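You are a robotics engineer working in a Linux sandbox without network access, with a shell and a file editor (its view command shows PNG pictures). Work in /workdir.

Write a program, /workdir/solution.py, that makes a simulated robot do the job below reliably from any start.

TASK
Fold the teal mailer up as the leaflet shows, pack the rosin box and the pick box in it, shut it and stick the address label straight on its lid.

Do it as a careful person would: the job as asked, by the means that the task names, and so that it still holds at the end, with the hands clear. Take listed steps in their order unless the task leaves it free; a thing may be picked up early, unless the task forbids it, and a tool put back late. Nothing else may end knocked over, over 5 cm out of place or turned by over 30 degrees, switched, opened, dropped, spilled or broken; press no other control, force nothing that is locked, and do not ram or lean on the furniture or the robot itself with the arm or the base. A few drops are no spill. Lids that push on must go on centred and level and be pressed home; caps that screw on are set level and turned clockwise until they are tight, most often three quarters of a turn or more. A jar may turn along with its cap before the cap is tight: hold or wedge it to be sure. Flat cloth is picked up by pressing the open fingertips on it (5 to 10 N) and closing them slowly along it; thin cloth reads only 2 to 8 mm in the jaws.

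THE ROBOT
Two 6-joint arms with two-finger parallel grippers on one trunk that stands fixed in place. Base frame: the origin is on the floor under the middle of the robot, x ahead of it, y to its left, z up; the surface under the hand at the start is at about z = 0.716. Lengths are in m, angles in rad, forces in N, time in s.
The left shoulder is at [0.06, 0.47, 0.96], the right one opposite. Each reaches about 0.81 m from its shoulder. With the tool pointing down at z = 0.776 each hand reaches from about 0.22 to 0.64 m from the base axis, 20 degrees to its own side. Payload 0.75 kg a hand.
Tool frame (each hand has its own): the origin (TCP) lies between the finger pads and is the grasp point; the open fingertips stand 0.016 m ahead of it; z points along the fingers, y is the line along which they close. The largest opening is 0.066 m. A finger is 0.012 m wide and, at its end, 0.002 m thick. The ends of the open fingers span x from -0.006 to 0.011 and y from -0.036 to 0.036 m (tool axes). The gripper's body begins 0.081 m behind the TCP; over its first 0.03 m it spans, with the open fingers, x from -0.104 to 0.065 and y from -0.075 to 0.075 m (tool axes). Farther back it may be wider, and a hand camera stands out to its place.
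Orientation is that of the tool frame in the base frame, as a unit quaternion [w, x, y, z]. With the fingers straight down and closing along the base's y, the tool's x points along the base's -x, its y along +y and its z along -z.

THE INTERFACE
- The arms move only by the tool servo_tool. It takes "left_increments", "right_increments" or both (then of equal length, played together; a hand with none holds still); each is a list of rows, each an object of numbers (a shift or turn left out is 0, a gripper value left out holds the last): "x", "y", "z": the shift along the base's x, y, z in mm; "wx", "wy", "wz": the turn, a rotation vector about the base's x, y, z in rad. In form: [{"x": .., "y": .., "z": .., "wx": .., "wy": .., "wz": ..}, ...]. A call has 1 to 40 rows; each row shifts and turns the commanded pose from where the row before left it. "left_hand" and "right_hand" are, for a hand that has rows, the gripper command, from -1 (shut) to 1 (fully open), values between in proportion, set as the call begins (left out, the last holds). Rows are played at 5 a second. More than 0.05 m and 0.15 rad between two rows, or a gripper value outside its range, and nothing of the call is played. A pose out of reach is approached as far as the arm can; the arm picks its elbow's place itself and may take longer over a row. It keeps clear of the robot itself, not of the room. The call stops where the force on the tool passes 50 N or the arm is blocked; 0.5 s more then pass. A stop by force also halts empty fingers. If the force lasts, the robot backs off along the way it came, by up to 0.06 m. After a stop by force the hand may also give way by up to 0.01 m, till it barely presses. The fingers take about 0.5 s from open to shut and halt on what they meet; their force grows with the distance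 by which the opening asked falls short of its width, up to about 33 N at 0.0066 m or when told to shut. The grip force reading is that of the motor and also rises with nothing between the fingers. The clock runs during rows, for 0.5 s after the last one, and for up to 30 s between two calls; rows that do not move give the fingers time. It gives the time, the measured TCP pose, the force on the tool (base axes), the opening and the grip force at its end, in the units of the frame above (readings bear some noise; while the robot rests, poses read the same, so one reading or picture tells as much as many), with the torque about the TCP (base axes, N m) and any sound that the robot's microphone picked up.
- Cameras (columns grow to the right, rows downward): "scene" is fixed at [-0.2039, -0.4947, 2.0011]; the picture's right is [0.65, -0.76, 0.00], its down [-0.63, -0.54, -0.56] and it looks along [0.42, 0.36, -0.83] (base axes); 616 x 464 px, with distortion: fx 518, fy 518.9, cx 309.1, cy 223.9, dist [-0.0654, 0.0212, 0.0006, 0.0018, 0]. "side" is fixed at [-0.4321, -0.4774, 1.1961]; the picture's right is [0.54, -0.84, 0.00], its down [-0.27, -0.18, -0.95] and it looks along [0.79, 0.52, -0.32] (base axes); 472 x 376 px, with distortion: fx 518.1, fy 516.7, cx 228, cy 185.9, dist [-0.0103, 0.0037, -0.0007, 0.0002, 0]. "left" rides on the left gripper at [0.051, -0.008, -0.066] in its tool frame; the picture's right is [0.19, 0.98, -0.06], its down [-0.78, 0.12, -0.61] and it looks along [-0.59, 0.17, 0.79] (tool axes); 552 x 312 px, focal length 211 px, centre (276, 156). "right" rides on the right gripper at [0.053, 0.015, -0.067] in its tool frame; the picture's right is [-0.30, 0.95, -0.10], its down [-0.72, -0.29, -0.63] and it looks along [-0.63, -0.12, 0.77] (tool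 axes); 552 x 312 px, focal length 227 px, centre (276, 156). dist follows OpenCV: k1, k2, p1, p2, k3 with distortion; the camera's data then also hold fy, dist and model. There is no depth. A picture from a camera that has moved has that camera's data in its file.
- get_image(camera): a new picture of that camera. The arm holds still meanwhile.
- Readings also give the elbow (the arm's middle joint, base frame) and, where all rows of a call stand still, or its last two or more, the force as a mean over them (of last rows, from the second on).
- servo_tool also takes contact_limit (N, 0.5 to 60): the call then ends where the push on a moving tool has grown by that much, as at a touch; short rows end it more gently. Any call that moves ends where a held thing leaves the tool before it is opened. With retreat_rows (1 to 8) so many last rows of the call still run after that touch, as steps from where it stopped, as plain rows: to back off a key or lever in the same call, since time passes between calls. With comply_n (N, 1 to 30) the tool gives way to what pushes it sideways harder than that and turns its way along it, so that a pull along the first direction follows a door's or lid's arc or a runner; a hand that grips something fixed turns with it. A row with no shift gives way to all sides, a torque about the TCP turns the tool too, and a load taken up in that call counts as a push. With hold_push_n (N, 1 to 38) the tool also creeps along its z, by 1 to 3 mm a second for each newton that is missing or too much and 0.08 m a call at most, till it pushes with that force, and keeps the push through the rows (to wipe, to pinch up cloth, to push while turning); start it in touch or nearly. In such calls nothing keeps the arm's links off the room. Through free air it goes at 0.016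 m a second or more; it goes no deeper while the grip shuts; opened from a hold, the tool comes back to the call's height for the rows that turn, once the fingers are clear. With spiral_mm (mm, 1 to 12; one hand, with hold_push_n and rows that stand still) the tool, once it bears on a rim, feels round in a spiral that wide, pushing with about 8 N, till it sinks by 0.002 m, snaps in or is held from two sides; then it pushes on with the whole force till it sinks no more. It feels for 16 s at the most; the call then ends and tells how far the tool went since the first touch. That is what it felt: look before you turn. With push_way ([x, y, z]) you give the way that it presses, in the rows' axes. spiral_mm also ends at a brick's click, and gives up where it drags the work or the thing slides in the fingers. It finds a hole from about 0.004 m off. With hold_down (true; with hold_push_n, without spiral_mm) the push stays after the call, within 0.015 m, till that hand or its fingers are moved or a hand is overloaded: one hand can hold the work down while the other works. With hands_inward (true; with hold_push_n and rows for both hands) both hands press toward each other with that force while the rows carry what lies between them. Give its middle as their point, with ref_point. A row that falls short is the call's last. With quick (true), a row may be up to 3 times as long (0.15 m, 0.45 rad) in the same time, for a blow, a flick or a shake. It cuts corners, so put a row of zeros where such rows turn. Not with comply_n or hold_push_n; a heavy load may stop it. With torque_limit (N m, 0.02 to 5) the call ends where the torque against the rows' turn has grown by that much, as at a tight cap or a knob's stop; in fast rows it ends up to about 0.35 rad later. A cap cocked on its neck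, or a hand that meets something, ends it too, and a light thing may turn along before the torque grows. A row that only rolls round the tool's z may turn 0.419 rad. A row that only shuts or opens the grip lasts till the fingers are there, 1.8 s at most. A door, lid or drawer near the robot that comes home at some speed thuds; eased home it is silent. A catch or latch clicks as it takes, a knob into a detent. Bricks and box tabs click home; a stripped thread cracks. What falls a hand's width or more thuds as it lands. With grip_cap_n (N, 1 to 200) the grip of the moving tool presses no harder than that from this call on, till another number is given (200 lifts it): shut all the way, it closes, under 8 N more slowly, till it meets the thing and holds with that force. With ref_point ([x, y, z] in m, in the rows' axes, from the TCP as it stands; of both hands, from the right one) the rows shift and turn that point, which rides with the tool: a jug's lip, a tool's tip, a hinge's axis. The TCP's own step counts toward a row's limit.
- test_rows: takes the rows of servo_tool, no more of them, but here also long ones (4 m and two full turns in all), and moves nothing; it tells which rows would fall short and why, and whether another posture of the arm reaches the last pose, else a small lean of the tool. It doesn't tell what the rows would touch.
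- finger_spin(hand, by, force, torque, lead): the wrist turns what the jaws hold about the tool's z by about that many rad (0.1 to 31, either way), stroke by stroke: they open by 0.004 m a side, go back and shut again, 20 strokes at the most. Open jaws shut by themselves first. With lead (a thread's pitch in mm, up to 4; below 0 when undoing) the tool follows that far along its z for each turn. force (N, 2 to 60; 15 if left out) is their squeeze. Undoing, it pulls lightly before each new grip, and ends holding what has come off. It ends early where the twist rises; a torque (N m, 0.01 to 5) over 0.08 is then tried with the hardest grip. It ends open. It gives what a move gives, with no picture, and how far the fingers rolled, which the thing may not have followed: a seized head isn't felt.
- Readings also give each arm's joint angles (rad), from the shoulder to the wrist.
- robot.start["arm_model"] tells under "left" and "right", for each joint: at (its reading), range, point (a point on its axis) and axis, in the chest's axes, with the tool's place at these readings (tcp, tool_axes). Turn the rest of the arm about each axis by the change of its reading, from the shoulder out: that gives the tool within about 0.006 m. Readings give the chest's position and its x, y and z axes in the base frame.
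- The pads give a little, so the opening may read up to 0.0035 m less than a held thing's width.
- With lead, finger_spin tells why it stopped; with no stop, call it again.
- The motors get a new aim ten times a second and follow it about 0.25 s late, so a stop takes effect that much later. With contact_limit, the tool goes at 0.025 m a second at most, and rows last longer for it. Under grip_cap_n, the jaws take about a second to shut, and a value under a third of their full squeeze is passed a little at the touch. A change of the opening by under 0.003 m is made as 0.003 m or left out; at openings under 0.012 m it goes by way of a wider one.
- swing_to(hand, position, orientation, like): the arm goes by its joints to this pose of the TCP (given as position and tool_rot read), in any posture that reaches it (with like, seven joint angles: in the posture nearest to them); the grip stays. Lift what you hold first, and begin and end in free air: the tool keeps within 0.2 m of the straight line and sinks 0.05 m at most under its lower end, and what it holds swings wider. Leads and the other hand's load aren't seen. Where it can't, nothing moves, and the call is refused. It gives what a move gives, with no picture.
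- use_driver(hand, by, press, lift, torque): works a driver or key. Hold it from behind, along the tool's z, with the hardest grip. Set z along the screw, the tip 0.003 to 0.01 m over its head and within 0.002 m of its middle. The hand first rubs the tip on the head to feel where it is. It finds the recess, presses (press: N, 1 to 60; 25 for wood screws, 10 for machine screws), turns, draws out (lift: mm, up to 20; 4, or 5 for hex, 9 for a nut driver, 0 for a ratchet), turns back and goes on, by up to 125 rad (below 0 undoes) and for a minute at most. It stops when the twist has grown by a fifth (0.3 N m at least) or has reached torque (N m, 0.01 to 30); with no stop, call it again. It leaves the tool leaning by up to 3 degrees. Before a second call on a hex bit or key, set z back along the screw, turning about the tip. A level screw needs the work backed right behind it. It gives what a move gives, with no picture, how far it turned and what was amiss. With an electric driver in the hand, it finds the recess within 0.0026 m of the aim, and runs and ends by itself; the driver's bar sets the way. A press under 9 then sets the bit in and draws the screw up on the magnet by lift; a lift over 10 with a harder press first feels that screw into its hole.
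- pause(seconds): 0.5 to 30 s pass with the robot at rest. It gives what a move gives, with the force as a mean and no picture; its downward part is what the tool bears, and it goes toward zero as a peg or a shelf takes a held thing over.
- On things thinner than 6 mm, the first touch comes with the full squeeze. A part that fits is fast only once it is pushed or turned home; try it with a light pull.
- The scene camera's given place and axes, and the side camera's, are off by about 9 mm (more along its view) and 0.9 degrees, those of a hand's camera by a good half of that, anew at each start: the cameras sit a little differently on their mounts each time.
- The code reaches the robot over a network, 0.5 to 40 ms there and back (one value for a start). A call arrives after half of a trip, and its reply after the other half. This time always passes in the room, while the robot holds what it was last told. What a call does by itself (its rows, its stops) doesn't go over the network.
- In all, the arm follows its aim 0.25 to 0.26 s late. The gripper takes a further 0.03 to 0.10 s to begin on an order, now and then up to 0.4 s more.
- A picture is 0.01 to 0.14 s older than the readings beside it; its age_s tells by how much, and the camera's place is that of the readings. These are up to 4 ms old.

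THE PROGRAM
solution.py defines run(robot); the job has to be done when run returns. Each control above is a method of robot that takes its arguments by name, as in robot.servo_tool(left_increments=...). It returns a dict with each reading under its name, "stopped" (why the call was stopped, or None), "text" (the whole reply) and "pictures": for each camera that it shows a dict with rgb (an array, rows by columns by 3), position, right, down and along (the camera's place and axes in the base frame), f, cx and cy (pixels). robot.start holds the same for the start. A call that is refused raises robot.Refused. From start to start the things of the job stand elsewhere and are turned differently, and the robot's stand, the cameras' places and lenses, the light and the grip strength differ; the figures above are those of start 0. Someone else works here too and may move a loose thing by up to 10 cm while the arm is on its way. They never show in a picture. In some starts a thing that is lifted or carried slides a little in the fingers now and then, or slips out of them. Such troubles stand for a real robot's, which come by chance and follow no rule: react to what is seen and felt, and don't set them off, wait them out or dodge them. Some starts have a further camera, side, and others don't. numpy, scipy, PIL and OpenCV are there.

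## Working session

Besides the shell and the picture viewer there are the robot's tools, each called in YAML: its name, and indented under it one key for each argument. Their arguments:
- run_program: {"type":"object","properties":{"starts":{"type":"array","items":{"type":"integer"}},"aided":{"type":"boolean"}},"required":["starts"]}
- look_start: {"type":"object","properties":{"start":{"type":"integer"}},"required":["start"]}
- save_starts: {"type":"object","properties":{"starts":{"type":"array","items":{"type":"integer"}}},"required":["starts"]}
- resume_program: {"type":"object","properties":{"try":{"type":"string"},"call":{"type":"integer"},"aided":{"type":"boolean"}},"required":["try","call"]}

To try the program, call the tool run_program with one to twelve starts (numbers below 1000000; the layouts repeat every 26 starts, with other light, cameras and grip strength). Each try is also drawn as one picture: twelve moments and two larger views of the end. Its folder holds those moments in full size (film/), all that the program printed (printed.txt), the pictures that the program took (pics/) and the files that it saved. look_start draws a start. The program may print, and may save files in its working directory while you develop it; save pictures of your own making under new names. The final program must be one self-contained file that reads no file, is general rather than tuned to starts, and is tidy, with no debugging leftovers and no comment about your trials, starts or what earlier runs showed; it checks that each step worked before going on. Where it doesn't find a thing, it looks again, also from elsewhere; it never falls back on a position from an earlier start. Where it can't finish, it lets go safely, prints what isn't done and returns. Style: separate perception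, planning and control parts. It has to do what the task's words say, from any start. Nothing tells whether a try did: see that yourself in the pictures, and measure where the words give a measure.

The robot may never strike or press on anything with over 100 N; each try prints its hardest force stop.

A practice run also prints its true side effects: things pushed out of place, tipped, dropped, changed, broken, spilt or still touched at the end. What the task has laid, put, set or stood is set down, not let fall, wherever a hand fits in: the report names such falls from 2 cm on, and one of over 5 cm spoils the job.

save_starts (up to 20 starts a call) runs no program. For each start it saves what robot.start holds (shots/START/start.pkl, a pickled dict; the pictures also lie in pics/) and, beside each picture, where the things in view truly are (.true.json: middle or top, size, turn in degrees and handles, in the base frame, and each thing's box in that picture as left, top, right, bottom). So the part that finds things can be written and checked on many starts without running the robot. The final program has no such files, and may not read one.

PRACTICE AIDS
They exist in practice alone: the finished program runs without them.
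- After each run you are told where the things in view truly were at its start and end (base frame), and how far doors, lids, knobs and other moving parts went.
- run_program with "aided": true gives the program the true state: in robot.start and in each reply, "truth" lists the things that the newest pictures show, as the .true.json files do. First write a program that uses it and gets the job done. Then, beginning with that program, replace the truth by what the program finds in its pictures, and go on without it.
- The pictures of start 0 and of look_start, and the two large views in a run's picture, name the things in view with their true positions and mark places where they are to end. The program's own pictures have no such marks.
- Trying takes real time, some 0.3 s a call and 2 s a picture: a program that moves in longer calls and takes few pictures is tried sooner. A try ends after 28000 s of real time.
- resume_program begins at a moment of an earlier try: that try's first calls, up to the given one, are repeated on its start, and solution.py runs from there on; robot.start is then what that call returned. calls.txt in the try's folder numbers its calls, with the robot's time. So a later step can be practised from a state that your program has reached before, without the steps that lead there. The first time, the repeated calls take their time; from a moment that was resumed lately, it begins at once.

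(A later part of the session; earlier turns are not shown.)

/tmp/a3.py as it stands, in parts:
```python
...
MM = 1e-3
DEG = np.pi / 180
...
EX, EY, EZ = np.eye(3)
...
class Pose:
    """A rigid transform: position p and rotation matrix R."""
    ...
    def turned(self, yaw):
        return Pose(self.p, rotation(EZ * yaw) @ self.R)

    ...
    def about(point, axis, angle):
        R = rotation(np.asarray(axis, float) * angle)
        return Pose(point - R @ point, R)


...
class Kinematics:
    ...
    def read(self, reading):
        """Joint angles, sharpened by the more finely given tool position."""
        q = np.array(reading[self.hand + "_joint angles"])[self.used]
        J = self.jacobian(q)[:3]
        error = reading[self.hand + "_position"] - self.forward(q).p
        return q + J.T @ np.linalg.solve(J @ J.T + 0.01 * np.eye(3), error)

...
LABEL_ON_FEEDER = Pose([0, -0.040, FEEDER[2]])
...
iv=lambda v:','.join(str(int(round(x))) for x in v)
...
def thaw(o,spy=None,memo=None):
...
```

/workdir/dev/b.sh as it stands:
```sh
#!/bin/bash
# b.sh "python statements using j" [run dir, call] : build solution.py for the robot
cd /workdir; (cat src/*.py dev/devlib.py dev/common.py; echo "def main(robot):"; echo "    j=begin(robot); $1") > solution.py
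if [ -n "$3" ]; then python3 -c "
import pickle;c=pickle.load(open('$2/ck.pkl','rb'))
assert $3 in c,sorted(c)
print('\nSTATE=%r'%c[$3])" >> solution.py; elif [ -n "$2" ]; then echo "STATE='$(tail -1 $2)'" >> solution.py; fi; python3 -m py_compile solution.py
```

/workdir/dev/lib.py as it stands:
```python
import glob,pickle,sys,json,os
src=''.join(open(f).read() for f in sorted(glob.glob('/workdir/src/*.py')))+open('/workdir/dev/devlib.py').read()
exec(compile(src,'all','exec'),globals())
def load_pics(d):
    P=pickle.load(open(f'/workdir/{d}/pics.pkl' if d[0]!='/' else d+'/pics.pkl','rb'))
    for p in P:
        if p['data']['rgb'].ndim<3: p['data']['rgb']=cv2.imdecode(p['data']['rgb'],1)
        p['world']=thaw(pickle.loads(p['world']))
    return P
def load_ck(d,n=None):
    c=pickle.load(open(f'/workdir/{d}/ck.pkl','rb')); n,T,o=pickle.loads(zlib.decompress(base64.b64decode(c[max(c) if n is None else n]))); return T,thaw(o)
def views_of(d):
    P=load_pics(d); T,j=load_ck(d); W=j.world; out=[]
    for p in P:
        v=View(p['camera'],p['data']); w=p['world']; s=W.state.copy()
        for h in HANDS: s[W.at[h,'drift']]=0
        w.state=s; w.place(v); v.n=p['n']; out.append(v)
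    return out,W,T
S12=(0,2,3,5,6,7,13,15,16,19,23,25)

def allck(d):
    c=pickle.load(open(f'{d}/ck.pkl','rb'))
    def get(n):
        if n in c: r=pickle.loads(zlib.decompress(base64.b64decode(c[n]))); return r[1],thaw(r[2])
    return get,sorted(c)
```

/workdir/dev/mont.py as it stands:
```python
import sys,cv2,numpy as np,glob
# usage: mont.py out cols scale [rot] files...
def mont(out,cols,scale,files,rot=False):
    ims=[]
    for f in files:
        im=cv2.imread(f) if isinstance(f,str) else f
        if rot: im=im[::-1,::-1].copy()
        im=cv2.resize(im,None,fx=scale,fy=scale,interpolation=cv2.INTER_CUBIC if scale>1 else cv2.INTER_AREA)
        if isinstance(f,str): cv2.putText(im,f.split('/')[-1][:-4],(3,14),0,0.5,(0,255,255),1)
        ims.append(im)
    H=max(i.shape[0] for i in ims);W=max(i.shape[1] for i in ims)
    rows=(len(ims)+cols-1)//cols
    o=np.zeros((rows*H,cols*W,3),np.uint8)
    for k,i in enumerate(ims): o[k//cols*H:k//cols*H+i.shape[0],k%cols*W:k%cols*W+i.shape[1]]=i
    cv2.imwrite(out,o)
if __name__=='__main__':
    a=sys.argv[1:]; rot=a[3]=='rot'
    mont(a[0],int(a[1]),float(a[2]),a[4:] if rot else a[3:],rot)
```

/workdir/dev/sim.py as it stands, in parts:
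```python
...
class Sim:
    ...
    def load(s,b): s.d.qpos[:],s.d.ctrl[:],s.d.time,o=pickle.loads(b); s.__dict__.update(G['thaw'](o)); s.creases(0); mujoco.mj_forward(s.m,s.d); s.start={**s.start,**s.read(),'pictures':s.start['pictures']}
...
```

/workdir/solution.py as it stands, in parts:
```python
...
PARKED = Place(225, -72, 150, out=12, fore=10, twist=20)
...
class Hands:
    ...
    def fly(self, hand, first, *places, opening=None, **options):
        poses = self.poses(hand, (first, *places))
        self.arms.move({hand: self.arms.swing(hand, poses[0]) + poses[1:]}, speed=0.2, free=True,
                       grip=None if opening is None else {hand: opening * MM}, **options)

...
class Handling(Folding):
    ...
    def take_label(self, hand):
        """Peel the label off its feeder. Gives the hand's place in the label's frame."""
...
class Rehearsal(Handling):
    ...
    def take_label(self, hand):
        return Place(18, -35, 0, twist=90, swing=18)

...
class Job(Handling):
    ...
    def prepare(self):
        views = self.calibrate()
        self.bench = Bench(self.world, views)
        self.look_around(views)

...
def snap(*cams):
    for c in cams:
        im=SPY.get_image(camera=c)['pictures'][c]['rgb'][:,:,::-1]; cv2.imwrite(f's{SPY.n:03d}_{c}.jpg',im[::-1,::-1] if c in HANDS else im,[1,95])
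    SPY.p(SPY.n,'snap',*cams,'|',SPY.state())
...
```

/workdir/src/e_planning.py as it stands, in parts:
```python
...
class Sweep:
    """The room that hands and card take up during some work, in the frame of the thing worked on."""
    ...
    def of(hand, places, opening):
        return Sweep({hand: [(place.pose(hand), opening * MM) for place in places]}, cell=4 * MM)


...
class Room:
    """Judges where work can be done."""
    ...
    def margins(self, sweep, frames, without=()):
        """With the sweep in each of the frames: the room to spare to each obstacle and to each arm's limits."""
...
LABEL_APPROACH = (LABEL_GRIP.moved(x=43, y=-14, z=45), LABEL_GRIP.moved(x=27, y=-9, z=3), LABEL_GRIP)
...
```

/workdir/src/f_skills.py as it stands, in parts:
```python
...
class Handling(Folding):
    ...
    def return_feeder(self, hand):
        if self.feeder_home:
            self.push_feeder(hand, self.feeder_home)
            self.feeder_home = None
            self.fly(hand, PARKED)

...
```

View /workdir/v/a.png

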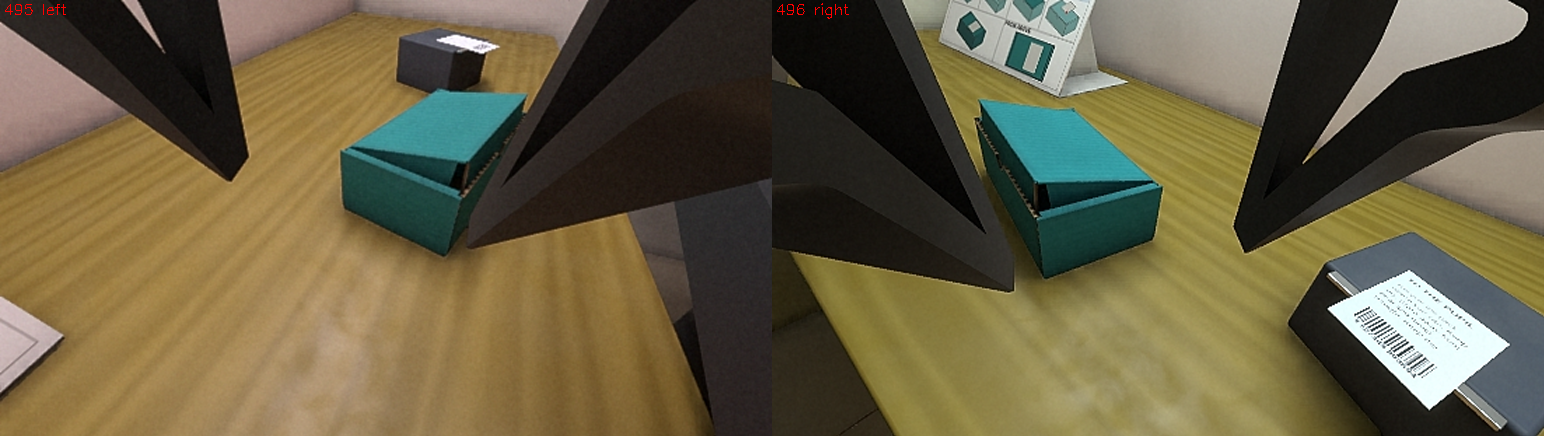

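```bash
cd /workdir && cat > /tmp/x.py <<'E'

def X(j):
    j.prepare(); j.take_label('right'); snap('right'); j.fly('right',PARKED); j.return_feeder('right')
E
dev/b.sh "X(j)"; cat /tmp/x.py >> solution.py
```

```text
(no output)
```

run_program:
  starts: [2,3,23,20]
  aided: true

```text
start 2: the program ran to its end; ended at 160 s after 83 calls; force stops 0; side effects: none; picture: runs/067_start2/film.png
truly, at the start (base frame, m): teal mailer middle [0.346, -0.091, 0.73], turned -128.0 degrees; rosin box middle [0.319, 0.278, 0.74], turned -120.0 degrees; teal mailer inside top [0.349, -0.094, 0.732], turned -128.0 degrees; pick box middle [0.414, 0.218, 0.738], turned -131.0 degrees; address label middle [0.234, -0.382, 0.804], turned -88.0 degrees; teal mailer right back ear middle [0.342, -0.233, 0.73], turned to 0.0 degrees (shut 90.0, open 0.0); teal mailer right lid wing middle [0.415, -0.278, 0.73], turned to 0.0 degrees (shut 90.0, open 0.0); teal mailer right outer wall middle [0.269, -0.19, 0.73], turned to -0.0 degrees (shut 90.0, open 0.0); teal mailer back wall middle [0.413, -0.144, 0.73], turned to -0.0 degrees (shut 90.0, open 0.0); teal mailer right wall top middle [0.248, -0.217, 0.73], turned to 0.0 degrees (shut 90.0, open 0.0); label feeder middle [0.274, -0.38, 0.766], turned -88.0 degrees; teal mailer lid middle [0.48, -0.195, 0.73], turned to -0.0 degrees (shut 90.0, open 0.0); teal mailer right inner wall middle [0.227, -0.244, 0.73], turned to 0.0 degrees (shut 90.0, open 0.0); teal mailer left front ear middle [0.35, 0.05, 0.73], turned to -0.0 degrees (shut 90.0, open 0.0); teal mailer front wall middle [0.279, -0.039, 0.73], turned to 0.0 degrees (shut 90.0, open 0.0); teal mailer right front ear middle [0.21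, -0.129, 0.73], turned to -0.0 degrees (shut 90.0, open 0.0)
truly, at the end (base frame, m): teal mailer middle [0.346, -0.091, 0.73], turned -128.0 degrees; rosin box middle [0.319, 0.278, 0.74], turned -120.0 degrees; teal mailer inside top [0.349, -0.094, 0.732], turned -128.0 degrees; pick box middle [0.414, 0.218, 0.738], turned -131.0 degrees; address label middle [0.24, -0.386, 0.804], turned -84.0 degrees; teal mailer right inner wall middle [0.227, -0.244, 0.73], turned to 0.0 degrees (shut 90.0, open 0.0); teal mailer right wall top middle [0.248, -0.217, 0.73], turned to 0.0 degrees (shut 90.0, open 0.0); teal mailer right front ear middle [0.21, -0.129, 0.73], turned to -0.0 degrees (shut 90.0, open 0.0); teal mailer right outer wall middle [0.269, -0.19, 0.73], turned to -0.0 degrees (shut 90.0, open 0.0); label feeder middle [0.28, -0.381, 0.766], turned -84.0 degrees; teal mailer right back ear middle [0.342, -0.233, 0.73], turned to 0.0 degrees (shut 90.0, open 0.0); teal mailer front wall middle [0.279, -0.039, 0.73], turned to 0.0 degrees (shut 90.0, open 0.0); teal mailer right lid wing middle [0.415, -0.278, 0.73], turned to 0.0 degrees (shut 90.0, open 0.0); teal mailer back wall middle [0.413, -0.144, 0.73], turned to -0.0 degrees (shut 90.0, open 0.0); teal mailer lid middle [0.48, -0.195, 0.73], turned to -0.0 degrees (shut 90.0, open 0.0); teal mailer left front ear middle [0.35, 0.05, 0.73], turned to -0.0 degrees (shut 90.0, open 0.0)
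truly, parts that move: teal mailer right back ear turns from 90 (shut) to 0 (open) degrees: 0 at the start, 0 to 0 on the way, 0 at the end; teal mailer right lid wing turns from 90 (shut) to 0 (open) degrees: 0 at the start, 0 to 0 on the way, 0 at the end; teal mailer right outer wall turns from 90 (shut) to 0 (open) degrees: -0 at the start, -0 to -0 on the way, -0 at the end; teal mailer back wall turns from 90 (shut) to 0 (open) degrees: -0 at the start, -0 to -0 on the way, -0 at the end; teal mailer right wall top turns from 90 (shut) to 0 (open) degrees: 0 at the start, 0 to 0 on the way, 0 at the end; teal mailer lid turns from 90 (shut) to 0 (open) degrees: -0 at the start, -0 to -0 on the way, -0 at the end; teal mailer right inner wall turns from 90 (shut) to 0 (open) degrees: 0 at the start, 0 to 0 on the way, 0 at the end; teal mailer left front ear turns from 90 (shut) to 0 (open) degrees: -0 at the start, -0 to -0 on the way, -0 at the end

start 3: the program ran to its end; ended at 120 s after 66 calls; force stops 0; side effects: none; picture: runs/067_start3/film.png
truly, at the start (base frame, m): teal mailer middle [0.329, -0.173, 0.724], turned -88.0 degrees; rosin box middle [0.344, 0.181, 0.733], turned -124.0 degrees; teal mailer inside top [0.333, -0.173, 0.726], turned -88.0 degrees; pick box middle [0.439, 0.17, 0.732], turned 140.0 degrees; address label middle [0.272, -0.466, 0.798], turned -111.0 degrees; teal mailer right back ear middle [0.417, -0.284, 0.724], turned to 0.0 degrees (shut 90.0, open 0.0); teal mailer right outer wall middle [0.334, -0.298, 0.724], turned to -0.0 degrees (shut 90.0, open 0.0); teal mailer right wall top middle [0.335, -0.333, 0.724], turned to 0.0 degrees (shut 90.0, open 0.0); teal mailer right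 lid wing middle [0.502, -0.272, 0.724], turned to 0.0 degrees (shut 90.0, open 0.0); teal mailer left inner wall middle [0.322, 0.021, 0.724], turned to 0.0 degrees (shut 90.0, open 0.0); teal mailer right inner wall middle [0.336, -0.367, 0.724], turned to 0.0 degrees (shut 90.0, open 0.0); teal mailer back wall middle [0.415, -0.17, 0.724], turned to -0.0 degrees (shut 90.0, open 0.0); teal mailer left wall top middle [0.323, -0.014, 0.724], turned to 0.0 degrees (shut 90.0, open 0.0); teal mailer left outer wall middle [0.324, -0.049, 0.724], turned to -0.0 degrees (shut 90.0, open 0.0); teal mailer lid middle [0.498, -0.167, 0.724], turned to -0.0 degrees (shut 90.0, open 0.0); teal mailer right front ear middle [0.249, -0.29, 0.724], turned to -0.0 degrees (shut 90.0, open 0.0)
truly, at the end (base frame, m): teal mailer middle [0.329, -0.173, 0.724], turned -88.0 degrees; rosin box middle [0.344, 0.181, 0.733], turned -124.0 degrees; teal mailer inside top [0.333, -0.173, 0.726], turned -88.0 degrees; pick box middle [0.439, 0.17, 0.732], turned 140.0 degrees; address label middle [0.263, -0.593, 0.798], turned -81.0 degrees; label feeder middle [0.303, -0.587, 0.76], turned -81.0 degrees; teal mailer right inner wall middle [0.336, -0.367, 0.724], turned to 0.0 degrees (shut 90.0, open 0.0); teal mailer right wall top middle [0.335, -0.333, 0.724], turned to 0.0 degrees (shut 90.0, open 0.0); teal mailer right outer wall middle [0.334, -0.298, 0.724], turned to -0.0 degrees (shut 90.0, open 0.0); teal mailer right front ear middle [0.249, -0.29, 0.724], turned to -0.0 degrees (shut 90.0, open 0.0); teal mailer left inner wall middle [0.322, 0.021, 0.724], turned to 0.0 degrees (shut 90.0, open 0.0); teal mailer right back ear middle [0.417, -0.284, 0.724], turned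 to 0.0 degrees (shut 90.0, open 0.0); teal mailer left wall top middle [0.323, -0.014, 0.724], turned to 0.0 degrees (shut 90.0, open 0.0); teal mailer right lid wing middle [0.502, -0.272, 0.724], turned to 0.0 degrees (shut 90.0, open 0.0); teal mailer left outer wall middle [0.324, -0.049, 0.724], turned to -0.0 degrees (shut 90.0, open 0.0)
truly, parts that move: teal mailer right back ear turns from 90 (shut) to 0 (open) degrees: 0 at the start, 0 to 0 on the way, 0 at the end; teal mailer right outer wall turns from 90 (shut) to 0 (open) degrees: -0 at the start, -0 to -0 on the way, -0 at the end; teal mailer right wall top turns from 90 (shut) to 0 (open) degrees: 0 at the start, 0 to 0 on the way, 0 at the end; teal mailer right lid wing turns from 90 (shut) to 0 (open) degrees: 0 at the start, 0 to 0 on the way, 0 at the end; teal mailer left inner wall turns from 90 (shut) to 0 (open) degrees: 0 at the start, 0 to 0 on the way, 0 at the end; teal mailer right inner wall turns from 90 (shut) to 0 (open) degrees: 0 at the start, 0 to 0 on the way, 0 at the end; teal mailer back wall turns from 90 (shut) to 0 (open) degrees: -0 at the start, -0 to -0 on the way, -0 at the end; teal mailer left wall top turns from 90 (shut) to 0 (open) degrees: 0 at the start, 0 to 0 on the way, 0 at the end

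start 23: the program ran to its end; ended at 183 s after 92 calls; force stops 0; side effects: none; picture: runs/067_start23/film.png
truly, at the start (base frame, m): teal mailer middle [0.343, 0.006, 0.727], turned -114.0 degrees; rosin box middle [0.415, 0.316, 0.736], turned -117.0 degrees; teal mailer inside top [0.346, 0.005, 0.728], turned -114.0 degrees; pick box middle [0.513, 0.281, 0.735], turned 27.0 degrees; address label middle [0.234, -0.259, 0.801], turned -119.0 degrees; teal mailer left inner wall middle [0.421, 0.184, 0.727], turned to 0.0 degrees (shut 90.0, open 0.0); teal mailer left front ear middle [0.312, 0.145, 0.727], turned to -0.0 degrees (shut 90.0, open 0.0); teal mailer left wall top middle [0.407, 0.153, 0.727], turned to 0.0 degrees (shut 90.0, open 0.0); teal mailer left outer wall middle [0.393, 0.121, 0.727], turned to -0.0 degrees (shut 90.0, open 0.0); teal mailer right outer wall middle [0.292, -0.108, 0.727], turned to -0.0 degrees (shut 90.0, open 0.0); teal mailer right front ear middle [0.22, -0.064, 0.727], turned to -0.0 degrees (shut 90.0, open 0.0); teal mailer front wall middle [0.265, 0.041, 0.727], turned to 0.0 degrees (shut 90.0, open 0.0); teal mailer right wall top middle [0.278, -0.14, 0.727], turned to 0.0 degrees (shut 90.0, open 0.0); teal mailer right back ear middle [0.374, -0.132, 0.727], turned to 0.0 degrees (shut 90.0, open 0.0); teal mailer right inner wall middle [0.264, -0.171, 0.727], turned to 0.0 degrees (shut 90.0, open 0.0); teal mailer back wall middle [0.421, -0.028, 0.727], turned to -0.0 degrees (shut 90.0, open 0.0)
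truly, at the end (base frame, m): teal mailer middle [0.343, 0.006, 0.727], turned -114.0 degrees; rosin box middle [0.415, 0.316, 0.736], turned -117.0 degrees; teal mailer inside top [0.346, 0.005, 0.728], turned -114.0 degrees; pick box middle [0.513, 0.281, 0.735], turned 27.0 degrees; address label middle [0.224, -0.328, 0.801], turned -100.0 degrees; teal mailer right inner wall middle [0.264, -0.171, 0.727], turned to 0.0 degrees (shut 90.0, open 0.0); teal mailer right wall top middle [0.278, -0.14, 0.727], turned to 0.0 degrees (shut 90.0, open 0.0); teal mailer right front ear middle [0.22, -0.064, 0.727], turned to -0.0 degrees (shut 90.0, open 0.0); teal mailer right outer wall middle [0.292, -0.108, 0.727], turned to -0.0 degrees (shut 90.0, open 0.0); label feeder middle [0.264, -0.335, 0.763], turned -100.0 degrees; teal mailer right back ear middle [0.374, -0.132, 0.727], turned to 0.0 degrees (shut 90.0, open 0.0); teal mailer front wall middle [0.265, 0.041, 0.727], turned to 0.0 degrees (shut 90.0, open 0.0); teal mailer left front ear middle [0.312, 0.145, 0.727], turned to -0.0 degrees (shut 90.0, open 0.0); teal mailer right lid wing middle [0.455, -0.158, 0.727], turned to 0.0 degrees (shut 90.0, open 0.0); teal mailer left inner wall middle [0.421, 0.184, 0.727], turned to 0.0 degrees (shut 90.0, open 0.0); teal mailer back wall middle [0.421, -0.028, 0.727], turned to -0.0 degrees (shut 90.0, open 0.0)
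truly, parts that move: teal mailer left inner wall turns from 90 (shut) to 0 (open) degrees: 0 at the start, 0 to 0 on the way, 0 at the end; teal mailer left front ear turns from 90 (shut) to 0 (open) degrees: -0 at the start, -0 to -0 on the way, -0 at the end; teal mailer left wall top turns from 90 (shut) to 0 (open) degrees: 0 at the start, 0 to 0 on the way, 0 at the end; teal mailer left outer wall turns from 90 (shut) to 0 (open) degrees: -0 at the start, -0 to -0 on the way, -0 at the end; teal mailer right outer wall turns from 90 (shut) to 0 (open) degrees: -0 at the start, -0 to -0 on the way, -0 at the end; teal mailer right front ear turns from 90 (shut) to 0 (open) degrees: -0 at the start, -0 to -0 on the way, -0 at the end; teal mailer front wall turns from 90 (shut) to 0 (open) degrees: 0 at the start, 0 to 0 on the way, 0 at the end; teal mailer right wall top turns from 90 (shut) to 0 (open) degrees: 0 at the start, 0 to 0 on the way, 0 at the end

start 20: the program ran to its end; ended at 172 s after 89 calls; force stops 0; side effects: the hand isn't clear of kit label; picture: runs/067_start20/film.png
truly, at the start (base frame, m): teal mailer middle [0.281, -0.003, 0.715], turned -93.0 degrees; rosin box middle [0.225, 0.305, 0.725], turned -90.0 degrees; teal mailer inside top [0.285, -0.003, 0.716], turned -93.0 degrees; pick box middle [0.394, 0.264, 0.723], turned 140.0 degrees; address label middle [0.252, -0.345, 0.788], turned -70.0 degrees; teal mailer left inner wall middle [0.29, 0.191, 0.715], turned to 0.0 degrees (shut 90.0, open 0.0); teal mailer left wall top middle [0.289, 0.157, 0.715], turned to 0.0 degrees (shut 90.0, open 0.0); teal mailer left back ear middle [0.371, 0.107, 0.715], turned to 0.0 degrees (shut 90.0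, open 0.0); teal mailer left outer wall middle [0.287, 0.122, 0.715], turned to -0.0 degrees (shut 90.0, open 0.0); teal mailer left lid wing middle [0.456, 0.095, 0.715], turned to 0.0 degrees (shut 90.0, open 0.0); teal mailer right back ear middle [0.36, -0.12, 0.715], turned to 0.0 degrees (shut 90.0, open 0.0); teal mailer right outer wall middle [0.276, -0.127, 0.715], turned to -0.0 degrees (shut 90.0, open 0.0); teal mailer right wall top middle [0.274, -0.162, 0.715], turned to 0.0 degrees (shut 90.0, open 0.0); teal mailer back wall middle [0.367, -0.007, 0.715], turned to -0.0 degrees (shut 90.0, open 0.0); teal mailer right lid wing middle [0.446, -0.116, 0.715], turned to 0.0 degrees (shut 90.0, open 0.0); teal mailer left front ear middle [0.203, 0.115, 0.715], turned to -0.0 degrees (shut 90.0, open 0.0)
truly, at the end (base frame, m): teal mailer middle [0.281, -0.003, 0.715], turned -93.0 degrees; rosin box middle [0.225, 0.305, 0.725], turned -90.0 degrees; teal mailer inside top [0.285, -0.003, 0.716], turned -93.0 degrees; pick box middle [0.394, 0.264, 0.723], turned 140.0 degrees; address label middle [0.233, -0.24, 0.84], turned 166.0 degrees; teal mailer right inner wall middle [0.272, -0.196, 0.715], turned to 0.0 degrees (shut 90.0, open 0.0); teal mailer right wall top middle [0.274, -0.162, 0.715], turned to 0.0 degrees (shut 90.0, open 0.0); label feeder middle [0.297, -0.337, 0.751], turned -71.0 degrees; teal mailer right front ear middle [0.192, -0.112, 0.715], turned to -0.0 degrees (shut 90.0, open 0.0); teal mailer right outer wall middle [0.276, -0.127, 0.715], turned to -0.0 degrees (shut 90.0, open 0.0); teal mailer right back ear middle [0.36, -0.12, 0.715], turned to 0.0 degrees (shut 90.0, open 0.0); teal mailer front wall middle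 [0.196, 0.001, 0.715], turned to 0.0 degrees (shut 90.0, open 0.0); teal mailer left inner wall middle [0.29, 0.191, 0.715], turned to 0.0 degrees (shut 90.0, open 0.0); teal mailer left wall top middle [0.289, 0.157, 0.715], turned to 0.0 degrees (shut 90.0, open 0.0); teal mailer right lid wing middle [0.446, -0.116, 0.715], turned to 0.0 degrees (shut 90.0, open 0.0); teal mailer back wall middle [0.367, -0.007, 0.715], turned to -0.0 degrees (shut 90.0, open 0.0)
truly, parts that move: teal mailer left inner wall turns from 90 (shut) to 0 (open) degrees: 0 at the start, 0 to 0 on the way, 0 at the end; teal mailer left wall top turns from 90 (shut) to 0 (open) degrees: 0 at the start, 0 to 0 on the way, 0 at the end; teal mailer left back ear turns from 90 (shut) to 0 (open) degrees: 0 at the start, 0 to 0 on the way, 0 at the end; teal mailer left outer wall turns from 90 (shut) to 0 (open) degrees: -0 at the start, -0 to -0 on the way, -0 at the end; teal mailer left lid wing turns from 90 (shut) to 0 (open) degrees: 0 at the start, 0 to 0 on the way, 0 at the end; teal mailer right back ear turns from 90 (shut) to 0 (open) degrees: 0 at the start, 0 to 0 on the way, 0 at the end; teal mailer right outer wall turns from 90 (shut) to 0 (open) degrees: -0 at the start, -0 to -0 on the way, -0 at the end; teal mailer right wall top turns from 90 (shut) to 0 (open) degrees: 0 at the start, 0 to 0 on the way, 0 at the end
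```

```bash
cd /workdir && for d in runs/$(ls runs | tail -1 | cut -c1-3)_*; do echo == $d; sed -n '/note pick/,$p' $d/log.txt | grep -v "^[0-9]* [LR] [-0-9,]* \(e[-0-9,]* \)\?\(F[-0-9,]* \)\?\(w[0-9.]* \)\?|$" | cut -c1-150; done
```

```text
== runs/067_start2
  note pick box 0.77 414,216/50 err 0,-2,-9/1
  note rosin box 0.58 318,276/70 err -1,-2,-11/10
  note feeder 0.91 237,-382/-88 err 3,0,-2/0
# 59 push_feeder right 339,-483/-70
61 R 293,169,47 e-4,-3,1 | A261,-510,804/-71
  note feeder 0.44 313,-490/-70 err 52,20,-1/1
68 R 402,237,83 e3,3,8 F10,7,21 w17.7 | A261,-509,804/-71
72 R 382,226,82 e5,10,10 F17,12,32 | A265,-486,804/-72
77 R 360,225,161 e0,-1,-2 | A265,-485,804/-72
78 snap right |  M346,-91,730/-128 R319,278,740/-120 P414,218,738/-131 A265,-485,804/-72
# 79 push_feeder right 277,-380/-88
81 R 311,182,48 e2,5,0 | A240,-386,804/-84
== runs/067_start20
  note pick box 0.55 394,260/150 err 0,-4,-9/10
  note rosin box 0.75 230,304/90 err 5,-1,-11/0
  note feeder 0.93 256,-343/-70 err 4,2,1/-0
# 63 push_feeder right 328,-397/-70
65 R 327,29,51 e-10,-1,2 | A277,-410,788/-70
  note feeder 0.52 282,-407/-71 err 5,3,3/-1
# 70 push_feeder right 339,-417/-66
72 R 354,30,52 e-9,0,2 | A286,-436,788/-66
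  note feeder 0.48 293,-432/-66 err 7,4,2/-0
82 R 461,7,78 e0,1,3 w0.0 | A286,-435,793/-66
83 R 451,24,166 | A304,-431,867/-64/t26
84 snap right |  M281,-3,715/-93 R225,305,725/-90 P394,264,723/140 A304,-431,867/-64/t26
85 R 225,-73,150 | A211,-199,845/117/t95
# 85 push_feeder right 293,-330/-70
86 R 487,101,50 w66.0 | A366,-473,763/-158/t102
87 R 393,54,51 e7,8,1 | A324,-392,756/-161/t90
88 R 406,55,149 | A329,-402,846/-168/t98
89 R 226,-73,149 | A233,-240,840/165/t99
== runs/067_start23
  note pick box 0.71 510,280/30 err -3,-1,-9/3
  note rosin box 0.56 414,312/70 err -1,-4,-10/7
   tight right j5 0.13 slack 0.17
   tight right j5 0.13 slack 0.17
  note feeder 0.80 239,-259/-118 err 5,0,1/1
# 61 push_feeder right 329,-449/-66
   tight right j5 0.13 slack 0.17
   tight right j5 0.13 slack 0.17
63 R 388,108,50 e-7,-2,1 | A230,-481,801/-75
  note feeder 0.34 290,-464/-75 err 60,17,1/0
# 68 push_feeder right 348,-476/-66
70 R 407,136,50 e-6,-2,1 | A239,-512,801/-76
  note feeder 0.35 299,-495/-75 err 60,17,0/1
76 R 552,160,121 e-5,1,2 w19.9 | the right forearm leant on something, up to 21 N
77 R 544,155,84 e3,2,8 F11,2,21 w17.4 | the right forearm leant on something, up to 26 N
81 R 522,151,83 e8,7,10 F28,7,39 w15.4 | A244,-490,801/-77
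87 snap right |  M343,6,727/-114 R415,316,736/-117 P513,281,735/27 A244,-490,801/-77
# 88 push_feeder right 274,-278/-118
90 R 407,96,46 e4,3,-2 | A224,-328,801/-100
== runs/067_start3
  note pick box 0.72 438,164/140 err -1,-6,-10/0
  note rosin box 0.60 342,176/60 err -2,-5,-11/4
  note feeder 0.92 267,-466/-111 err -5,0,-3/0
# 59 push_feeder right 330,-582/-80
61 R 344,-35,46 e-4,0,-1 | A263,-593,798/-81
  note feeder 0.12 291,-588/-82 err 28,5,-1/-1
TROUBLE 66 the label is not where it was < see_feeder take_label
EXC Trouble('the label is not where it was') X>take_label>see_feeder>check
   raise Trouble(complaint)
```

```bash
cd /workdir
cat > /tmp/t.py <<'E'
exec(open('/workdir/dev/lib.py').read())
B={n:thaw(b) for n,b in pickle.load(open('/workdir/dev/bench.pkl','rb')).items()}
F={2:(274,-381,-88,.729),23:(269,-278,-119,.726),5:(288,-439,-95,.713),3:(309,-480,-111,.723),19:(304,-262,-125,.721),20:(290,-331,-70,.713),0:(327,-426,-102,.716)}
R=Room(B[0].world,{})
for s,(x,y,a,z) in F.items():
  f=Pose([x*MM,y*MM,z]).turned(a*DEG)
  for p in (45,65):
    o=[]
    for goal in (-70,-60,-50,-40,-30,-20):
        g=f*Pose.about(np.array([0,-p*MM,0]),EZ,(goal-a)*DEG); m=R.margins(Sweep.of('right',LABEL_APPROACH,20),[g*LABEL_ON_FEEDER]); w=min(m,key=lambda k:m[k].min())
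        o.append(f'{goal}:{iv(g.p[:2]*1e3)} {m[w][0]*1e3:.0f}{w[-4:]}')
    print(s,p,*o,sep=' | ')
E
python3 /tmp/t.py; python3 dev/mont.py v/a.png 2 0.9 runs/067_start23/film/09*.png runs/067_start23/film/10*.png
```

```text
2 | 45 | -70:271,-367 -18deck | -60:268,-360 -8deck | -50:263,-354 16deck | -40:258,-348 40deck | -30:252,-344 47deck | -20:244,-340 44ight
2 | 65 | -70:270,-361 -18deck | -60:265,-351 -10deck | -50:259,-341 11deck | -40:251,-333 33deck | -30:242,-327 37deck | -20:231,-322 40deck
23 | 45 | -70:272,-241 -21deck | -60:269,-234 -7deck | -50:264,-227 16deck | -40:259,-222 38deck | -30:252,-217 48deck | -20:245,-214 54deck
23 | 65 | -70:273,-224 -21deck | -60:268,-214 -7deck | -50:262,-205 14deck | -40:254,-197 35deck | -30:245,-190 41deck | -20:234,-185 44deck
5 | 45 | -70:285,-420 -15deck | -60:282,-413 7deck | -50:278,-406 25deck | -40:272,-401 47deck | -30:266,-396 43ight | -20:259,-393 38ight
5 | 65 | -70:284,-411 -16deck | -60:280,-401 4deck | -50:273,-392 21deck | -40:265,-384 40deck | -30:256,-377 48ight | -20:245,-372 43ight
3 | 45 | -70:309,-448 9deck | -60:306,-441 30deck | -50:301,-435 46ight | -40:296,-429 39ight | -30:289,-425 32ight | -20:282,-422 27ight
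3 | 65 | -70:309,-434 9deck | -60:305,-424 29deck | -50:298,-415 48deck | -40:290,-407 44ight | -30:281,-400 38ight | -20:271,-396 33ight
19 | 45 | -70:309,-221 9deck | -60:306,-214 31deck | -50:302,-207 50deck | -40:296,-202 71ight | -30:290,-197 61ight | -20:283,-194 51ight
19 | 65 | -70:312,-202 12deck | -60:307,-192 31deck | -50:301,-183 49deck | -40:293,-175 68deck | -30:283,-168 65ight | -20:273,-164 55ight
20 | 45 | -70:290,-331 -10deck | -60:287,-324 11deck | -50:282,-317 30deck | -40:277,-312 51deck | -30:270,-307 55ight | -20:263,-304 47ight
20 | 65 | -70:290,-331 -10deck | -60:285,-321 10deck | -50:279,-311 26deck | -40:271,-303 45deck | -30:261,-297 57deck | -20:251,-292 50ight
0 | 45 | -70:325,-401 25deck | -60:322,-394 44deck | -50:317,-388 54ight | -40:312,-382 46ight | -30:305,-378 38ight | -20:298,-374 31ight
0 | 65 | -70:325,-390 24deck | -60:320,-380 42deck | -50:313,-371 57ight | -40:305,-363 50ight | -30:296,-356 43ight | -20:286,-351 36ight
```

View /workdir/v/a.png

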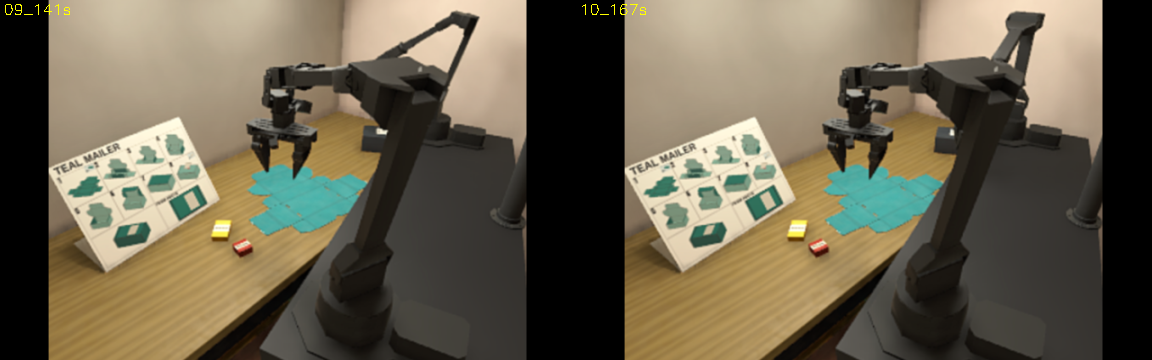

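```bash
cd /workdir && sed -n '/^class Chart/,/^def trace_rectangle/p' src/c_perception.py
```

```text
class Chart:
    """A grid of cells in the x-y plane of a pose, onto which pictures are laid."""

    def __init__(self, pose, reach, cell):
        self.cell = cell
        self.xs, self.ys = (np.arange(-round(r / cell), round(r / cell) + 1) * cell for r in reach)
        self.points = pose(np.stack(np.meshgrid(self.xs, self.ys, 0), axis=-1)[:, :, 0])

    @staticmethod
    def level(height):
        return Chart(Pose([0.45, 0, height]), (0.5, 0.76), 4 * MM)

    def lay(self, view, image):
        return view.sample(image.astype(np.float32), view.project(self.points)) * view.shows(self.points)

    def match(self, layers, yaws):
        """The best score and pose of a pattern; each layer pairs evidence with weighted outlines."""
        half = int(max(np.abs(outline).max() for _, parts in layers for outline, _ in parts) * 1.42 / self.cell)
        best = (-np.inf, None)
        for yaw in yaws:
            scores = 1
            for evidence, parts in layers:
                shape = np.zeros((2 * half + 1,) * 2, np.float32)
                for outline, weight in parts:
                    corners = (outline @ rotation(EZ * yaw).T)[:, :2] / self.cell + half
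                    cv2.fillConvexPoly(shape, np.round(corners * 16).astype(np.int32), weight, shift=4)
                fits = cv2.filter2D(evidence.astype(np.float32), -1, shape / shape[shape > 0].sum(), borderType=cv2.BORDER_CONSTANT)
                scores *= np.maximum(fits, 0) ** (1 / len(layers))
            _, score, _, (column, line) = cv2.minMaxLoc(scores)
            if score > best[0]:
                best = score, Pose(self.points[line, column], rotation(EZ * yaw))
        return best


def locate_blank(world, views):
    """A score and the rough pose of the flat blank: its shape matched to the teal seen on the table."""
    chart = Chart.level(world.table + CARD)
    evidence = sum(chart.lay(view, view.teal_votes) for view in views)
    return chart.match([(evidence, [(panel.outline, 1) for panel in PANELS.values()])], np.arange(-180, 180, 3) * DEG)


def fit_rectangle(views, guess, size, play, reach, turns):
    """The level rectangle near the guess whose sides show best in the pictures.

    Its size may differ by the share play. Gives its pose, its size and how plain its weakest side is.
    """
    best = (-np.inf,)
    for turn in turns:
        frame = guess.turned(turn)
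        chart = Chart(frame, np.array(size[:2]) / 2 + reach, 1 * MM)
        edges = np.zeros((2, *chart.points.shape[:2]))
        for view in views:
            colours = np.array([chart.lay(view, channel) for channel in np.moveaxis(np.sqrt(view.rgb), 2, 0)])
            steps = np.linalg.norm(np.gradient(colours, axis=(2, 1)), axis=1) * view.shows(chart.points, 8)
            edges = edges + np.clip(steps - steps[::-1], 0, 1) ** 0.5 / len(views)
        found = []
        for axis, (places, others) in enumerate(((chart.xs, chart.ys), (chart.ys, chart.xs))):
            profile = np.compress(np.abs(others) < 0.45 * size[1 - axis], edges[axis], axis).mean(axis=axis)
            pairs = np.sqrt(profile * profile[:, None]) * (np.abs((places - places[:, None]) / size[axis] - 1) <= play)
            pairs *= np.exp(-((places + places[:, None]) / 0.045) ** 2)
            sides = list(np.unravel_index(pairs.argmax(), pairs.shape))
            found.append((pairs.max(), places[sides].mean(), np.ptp(places[sides]), profile[sides].min()))
        scores, middle, sides, plain = np.array(found).T
        if scores.sum() > best[0]:
            best = scores.sum(), frame * Pose([*middle, 0]), sides, plain.min()
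    return best[1:]


def trace_rectangle(views, guess, size, play):
```

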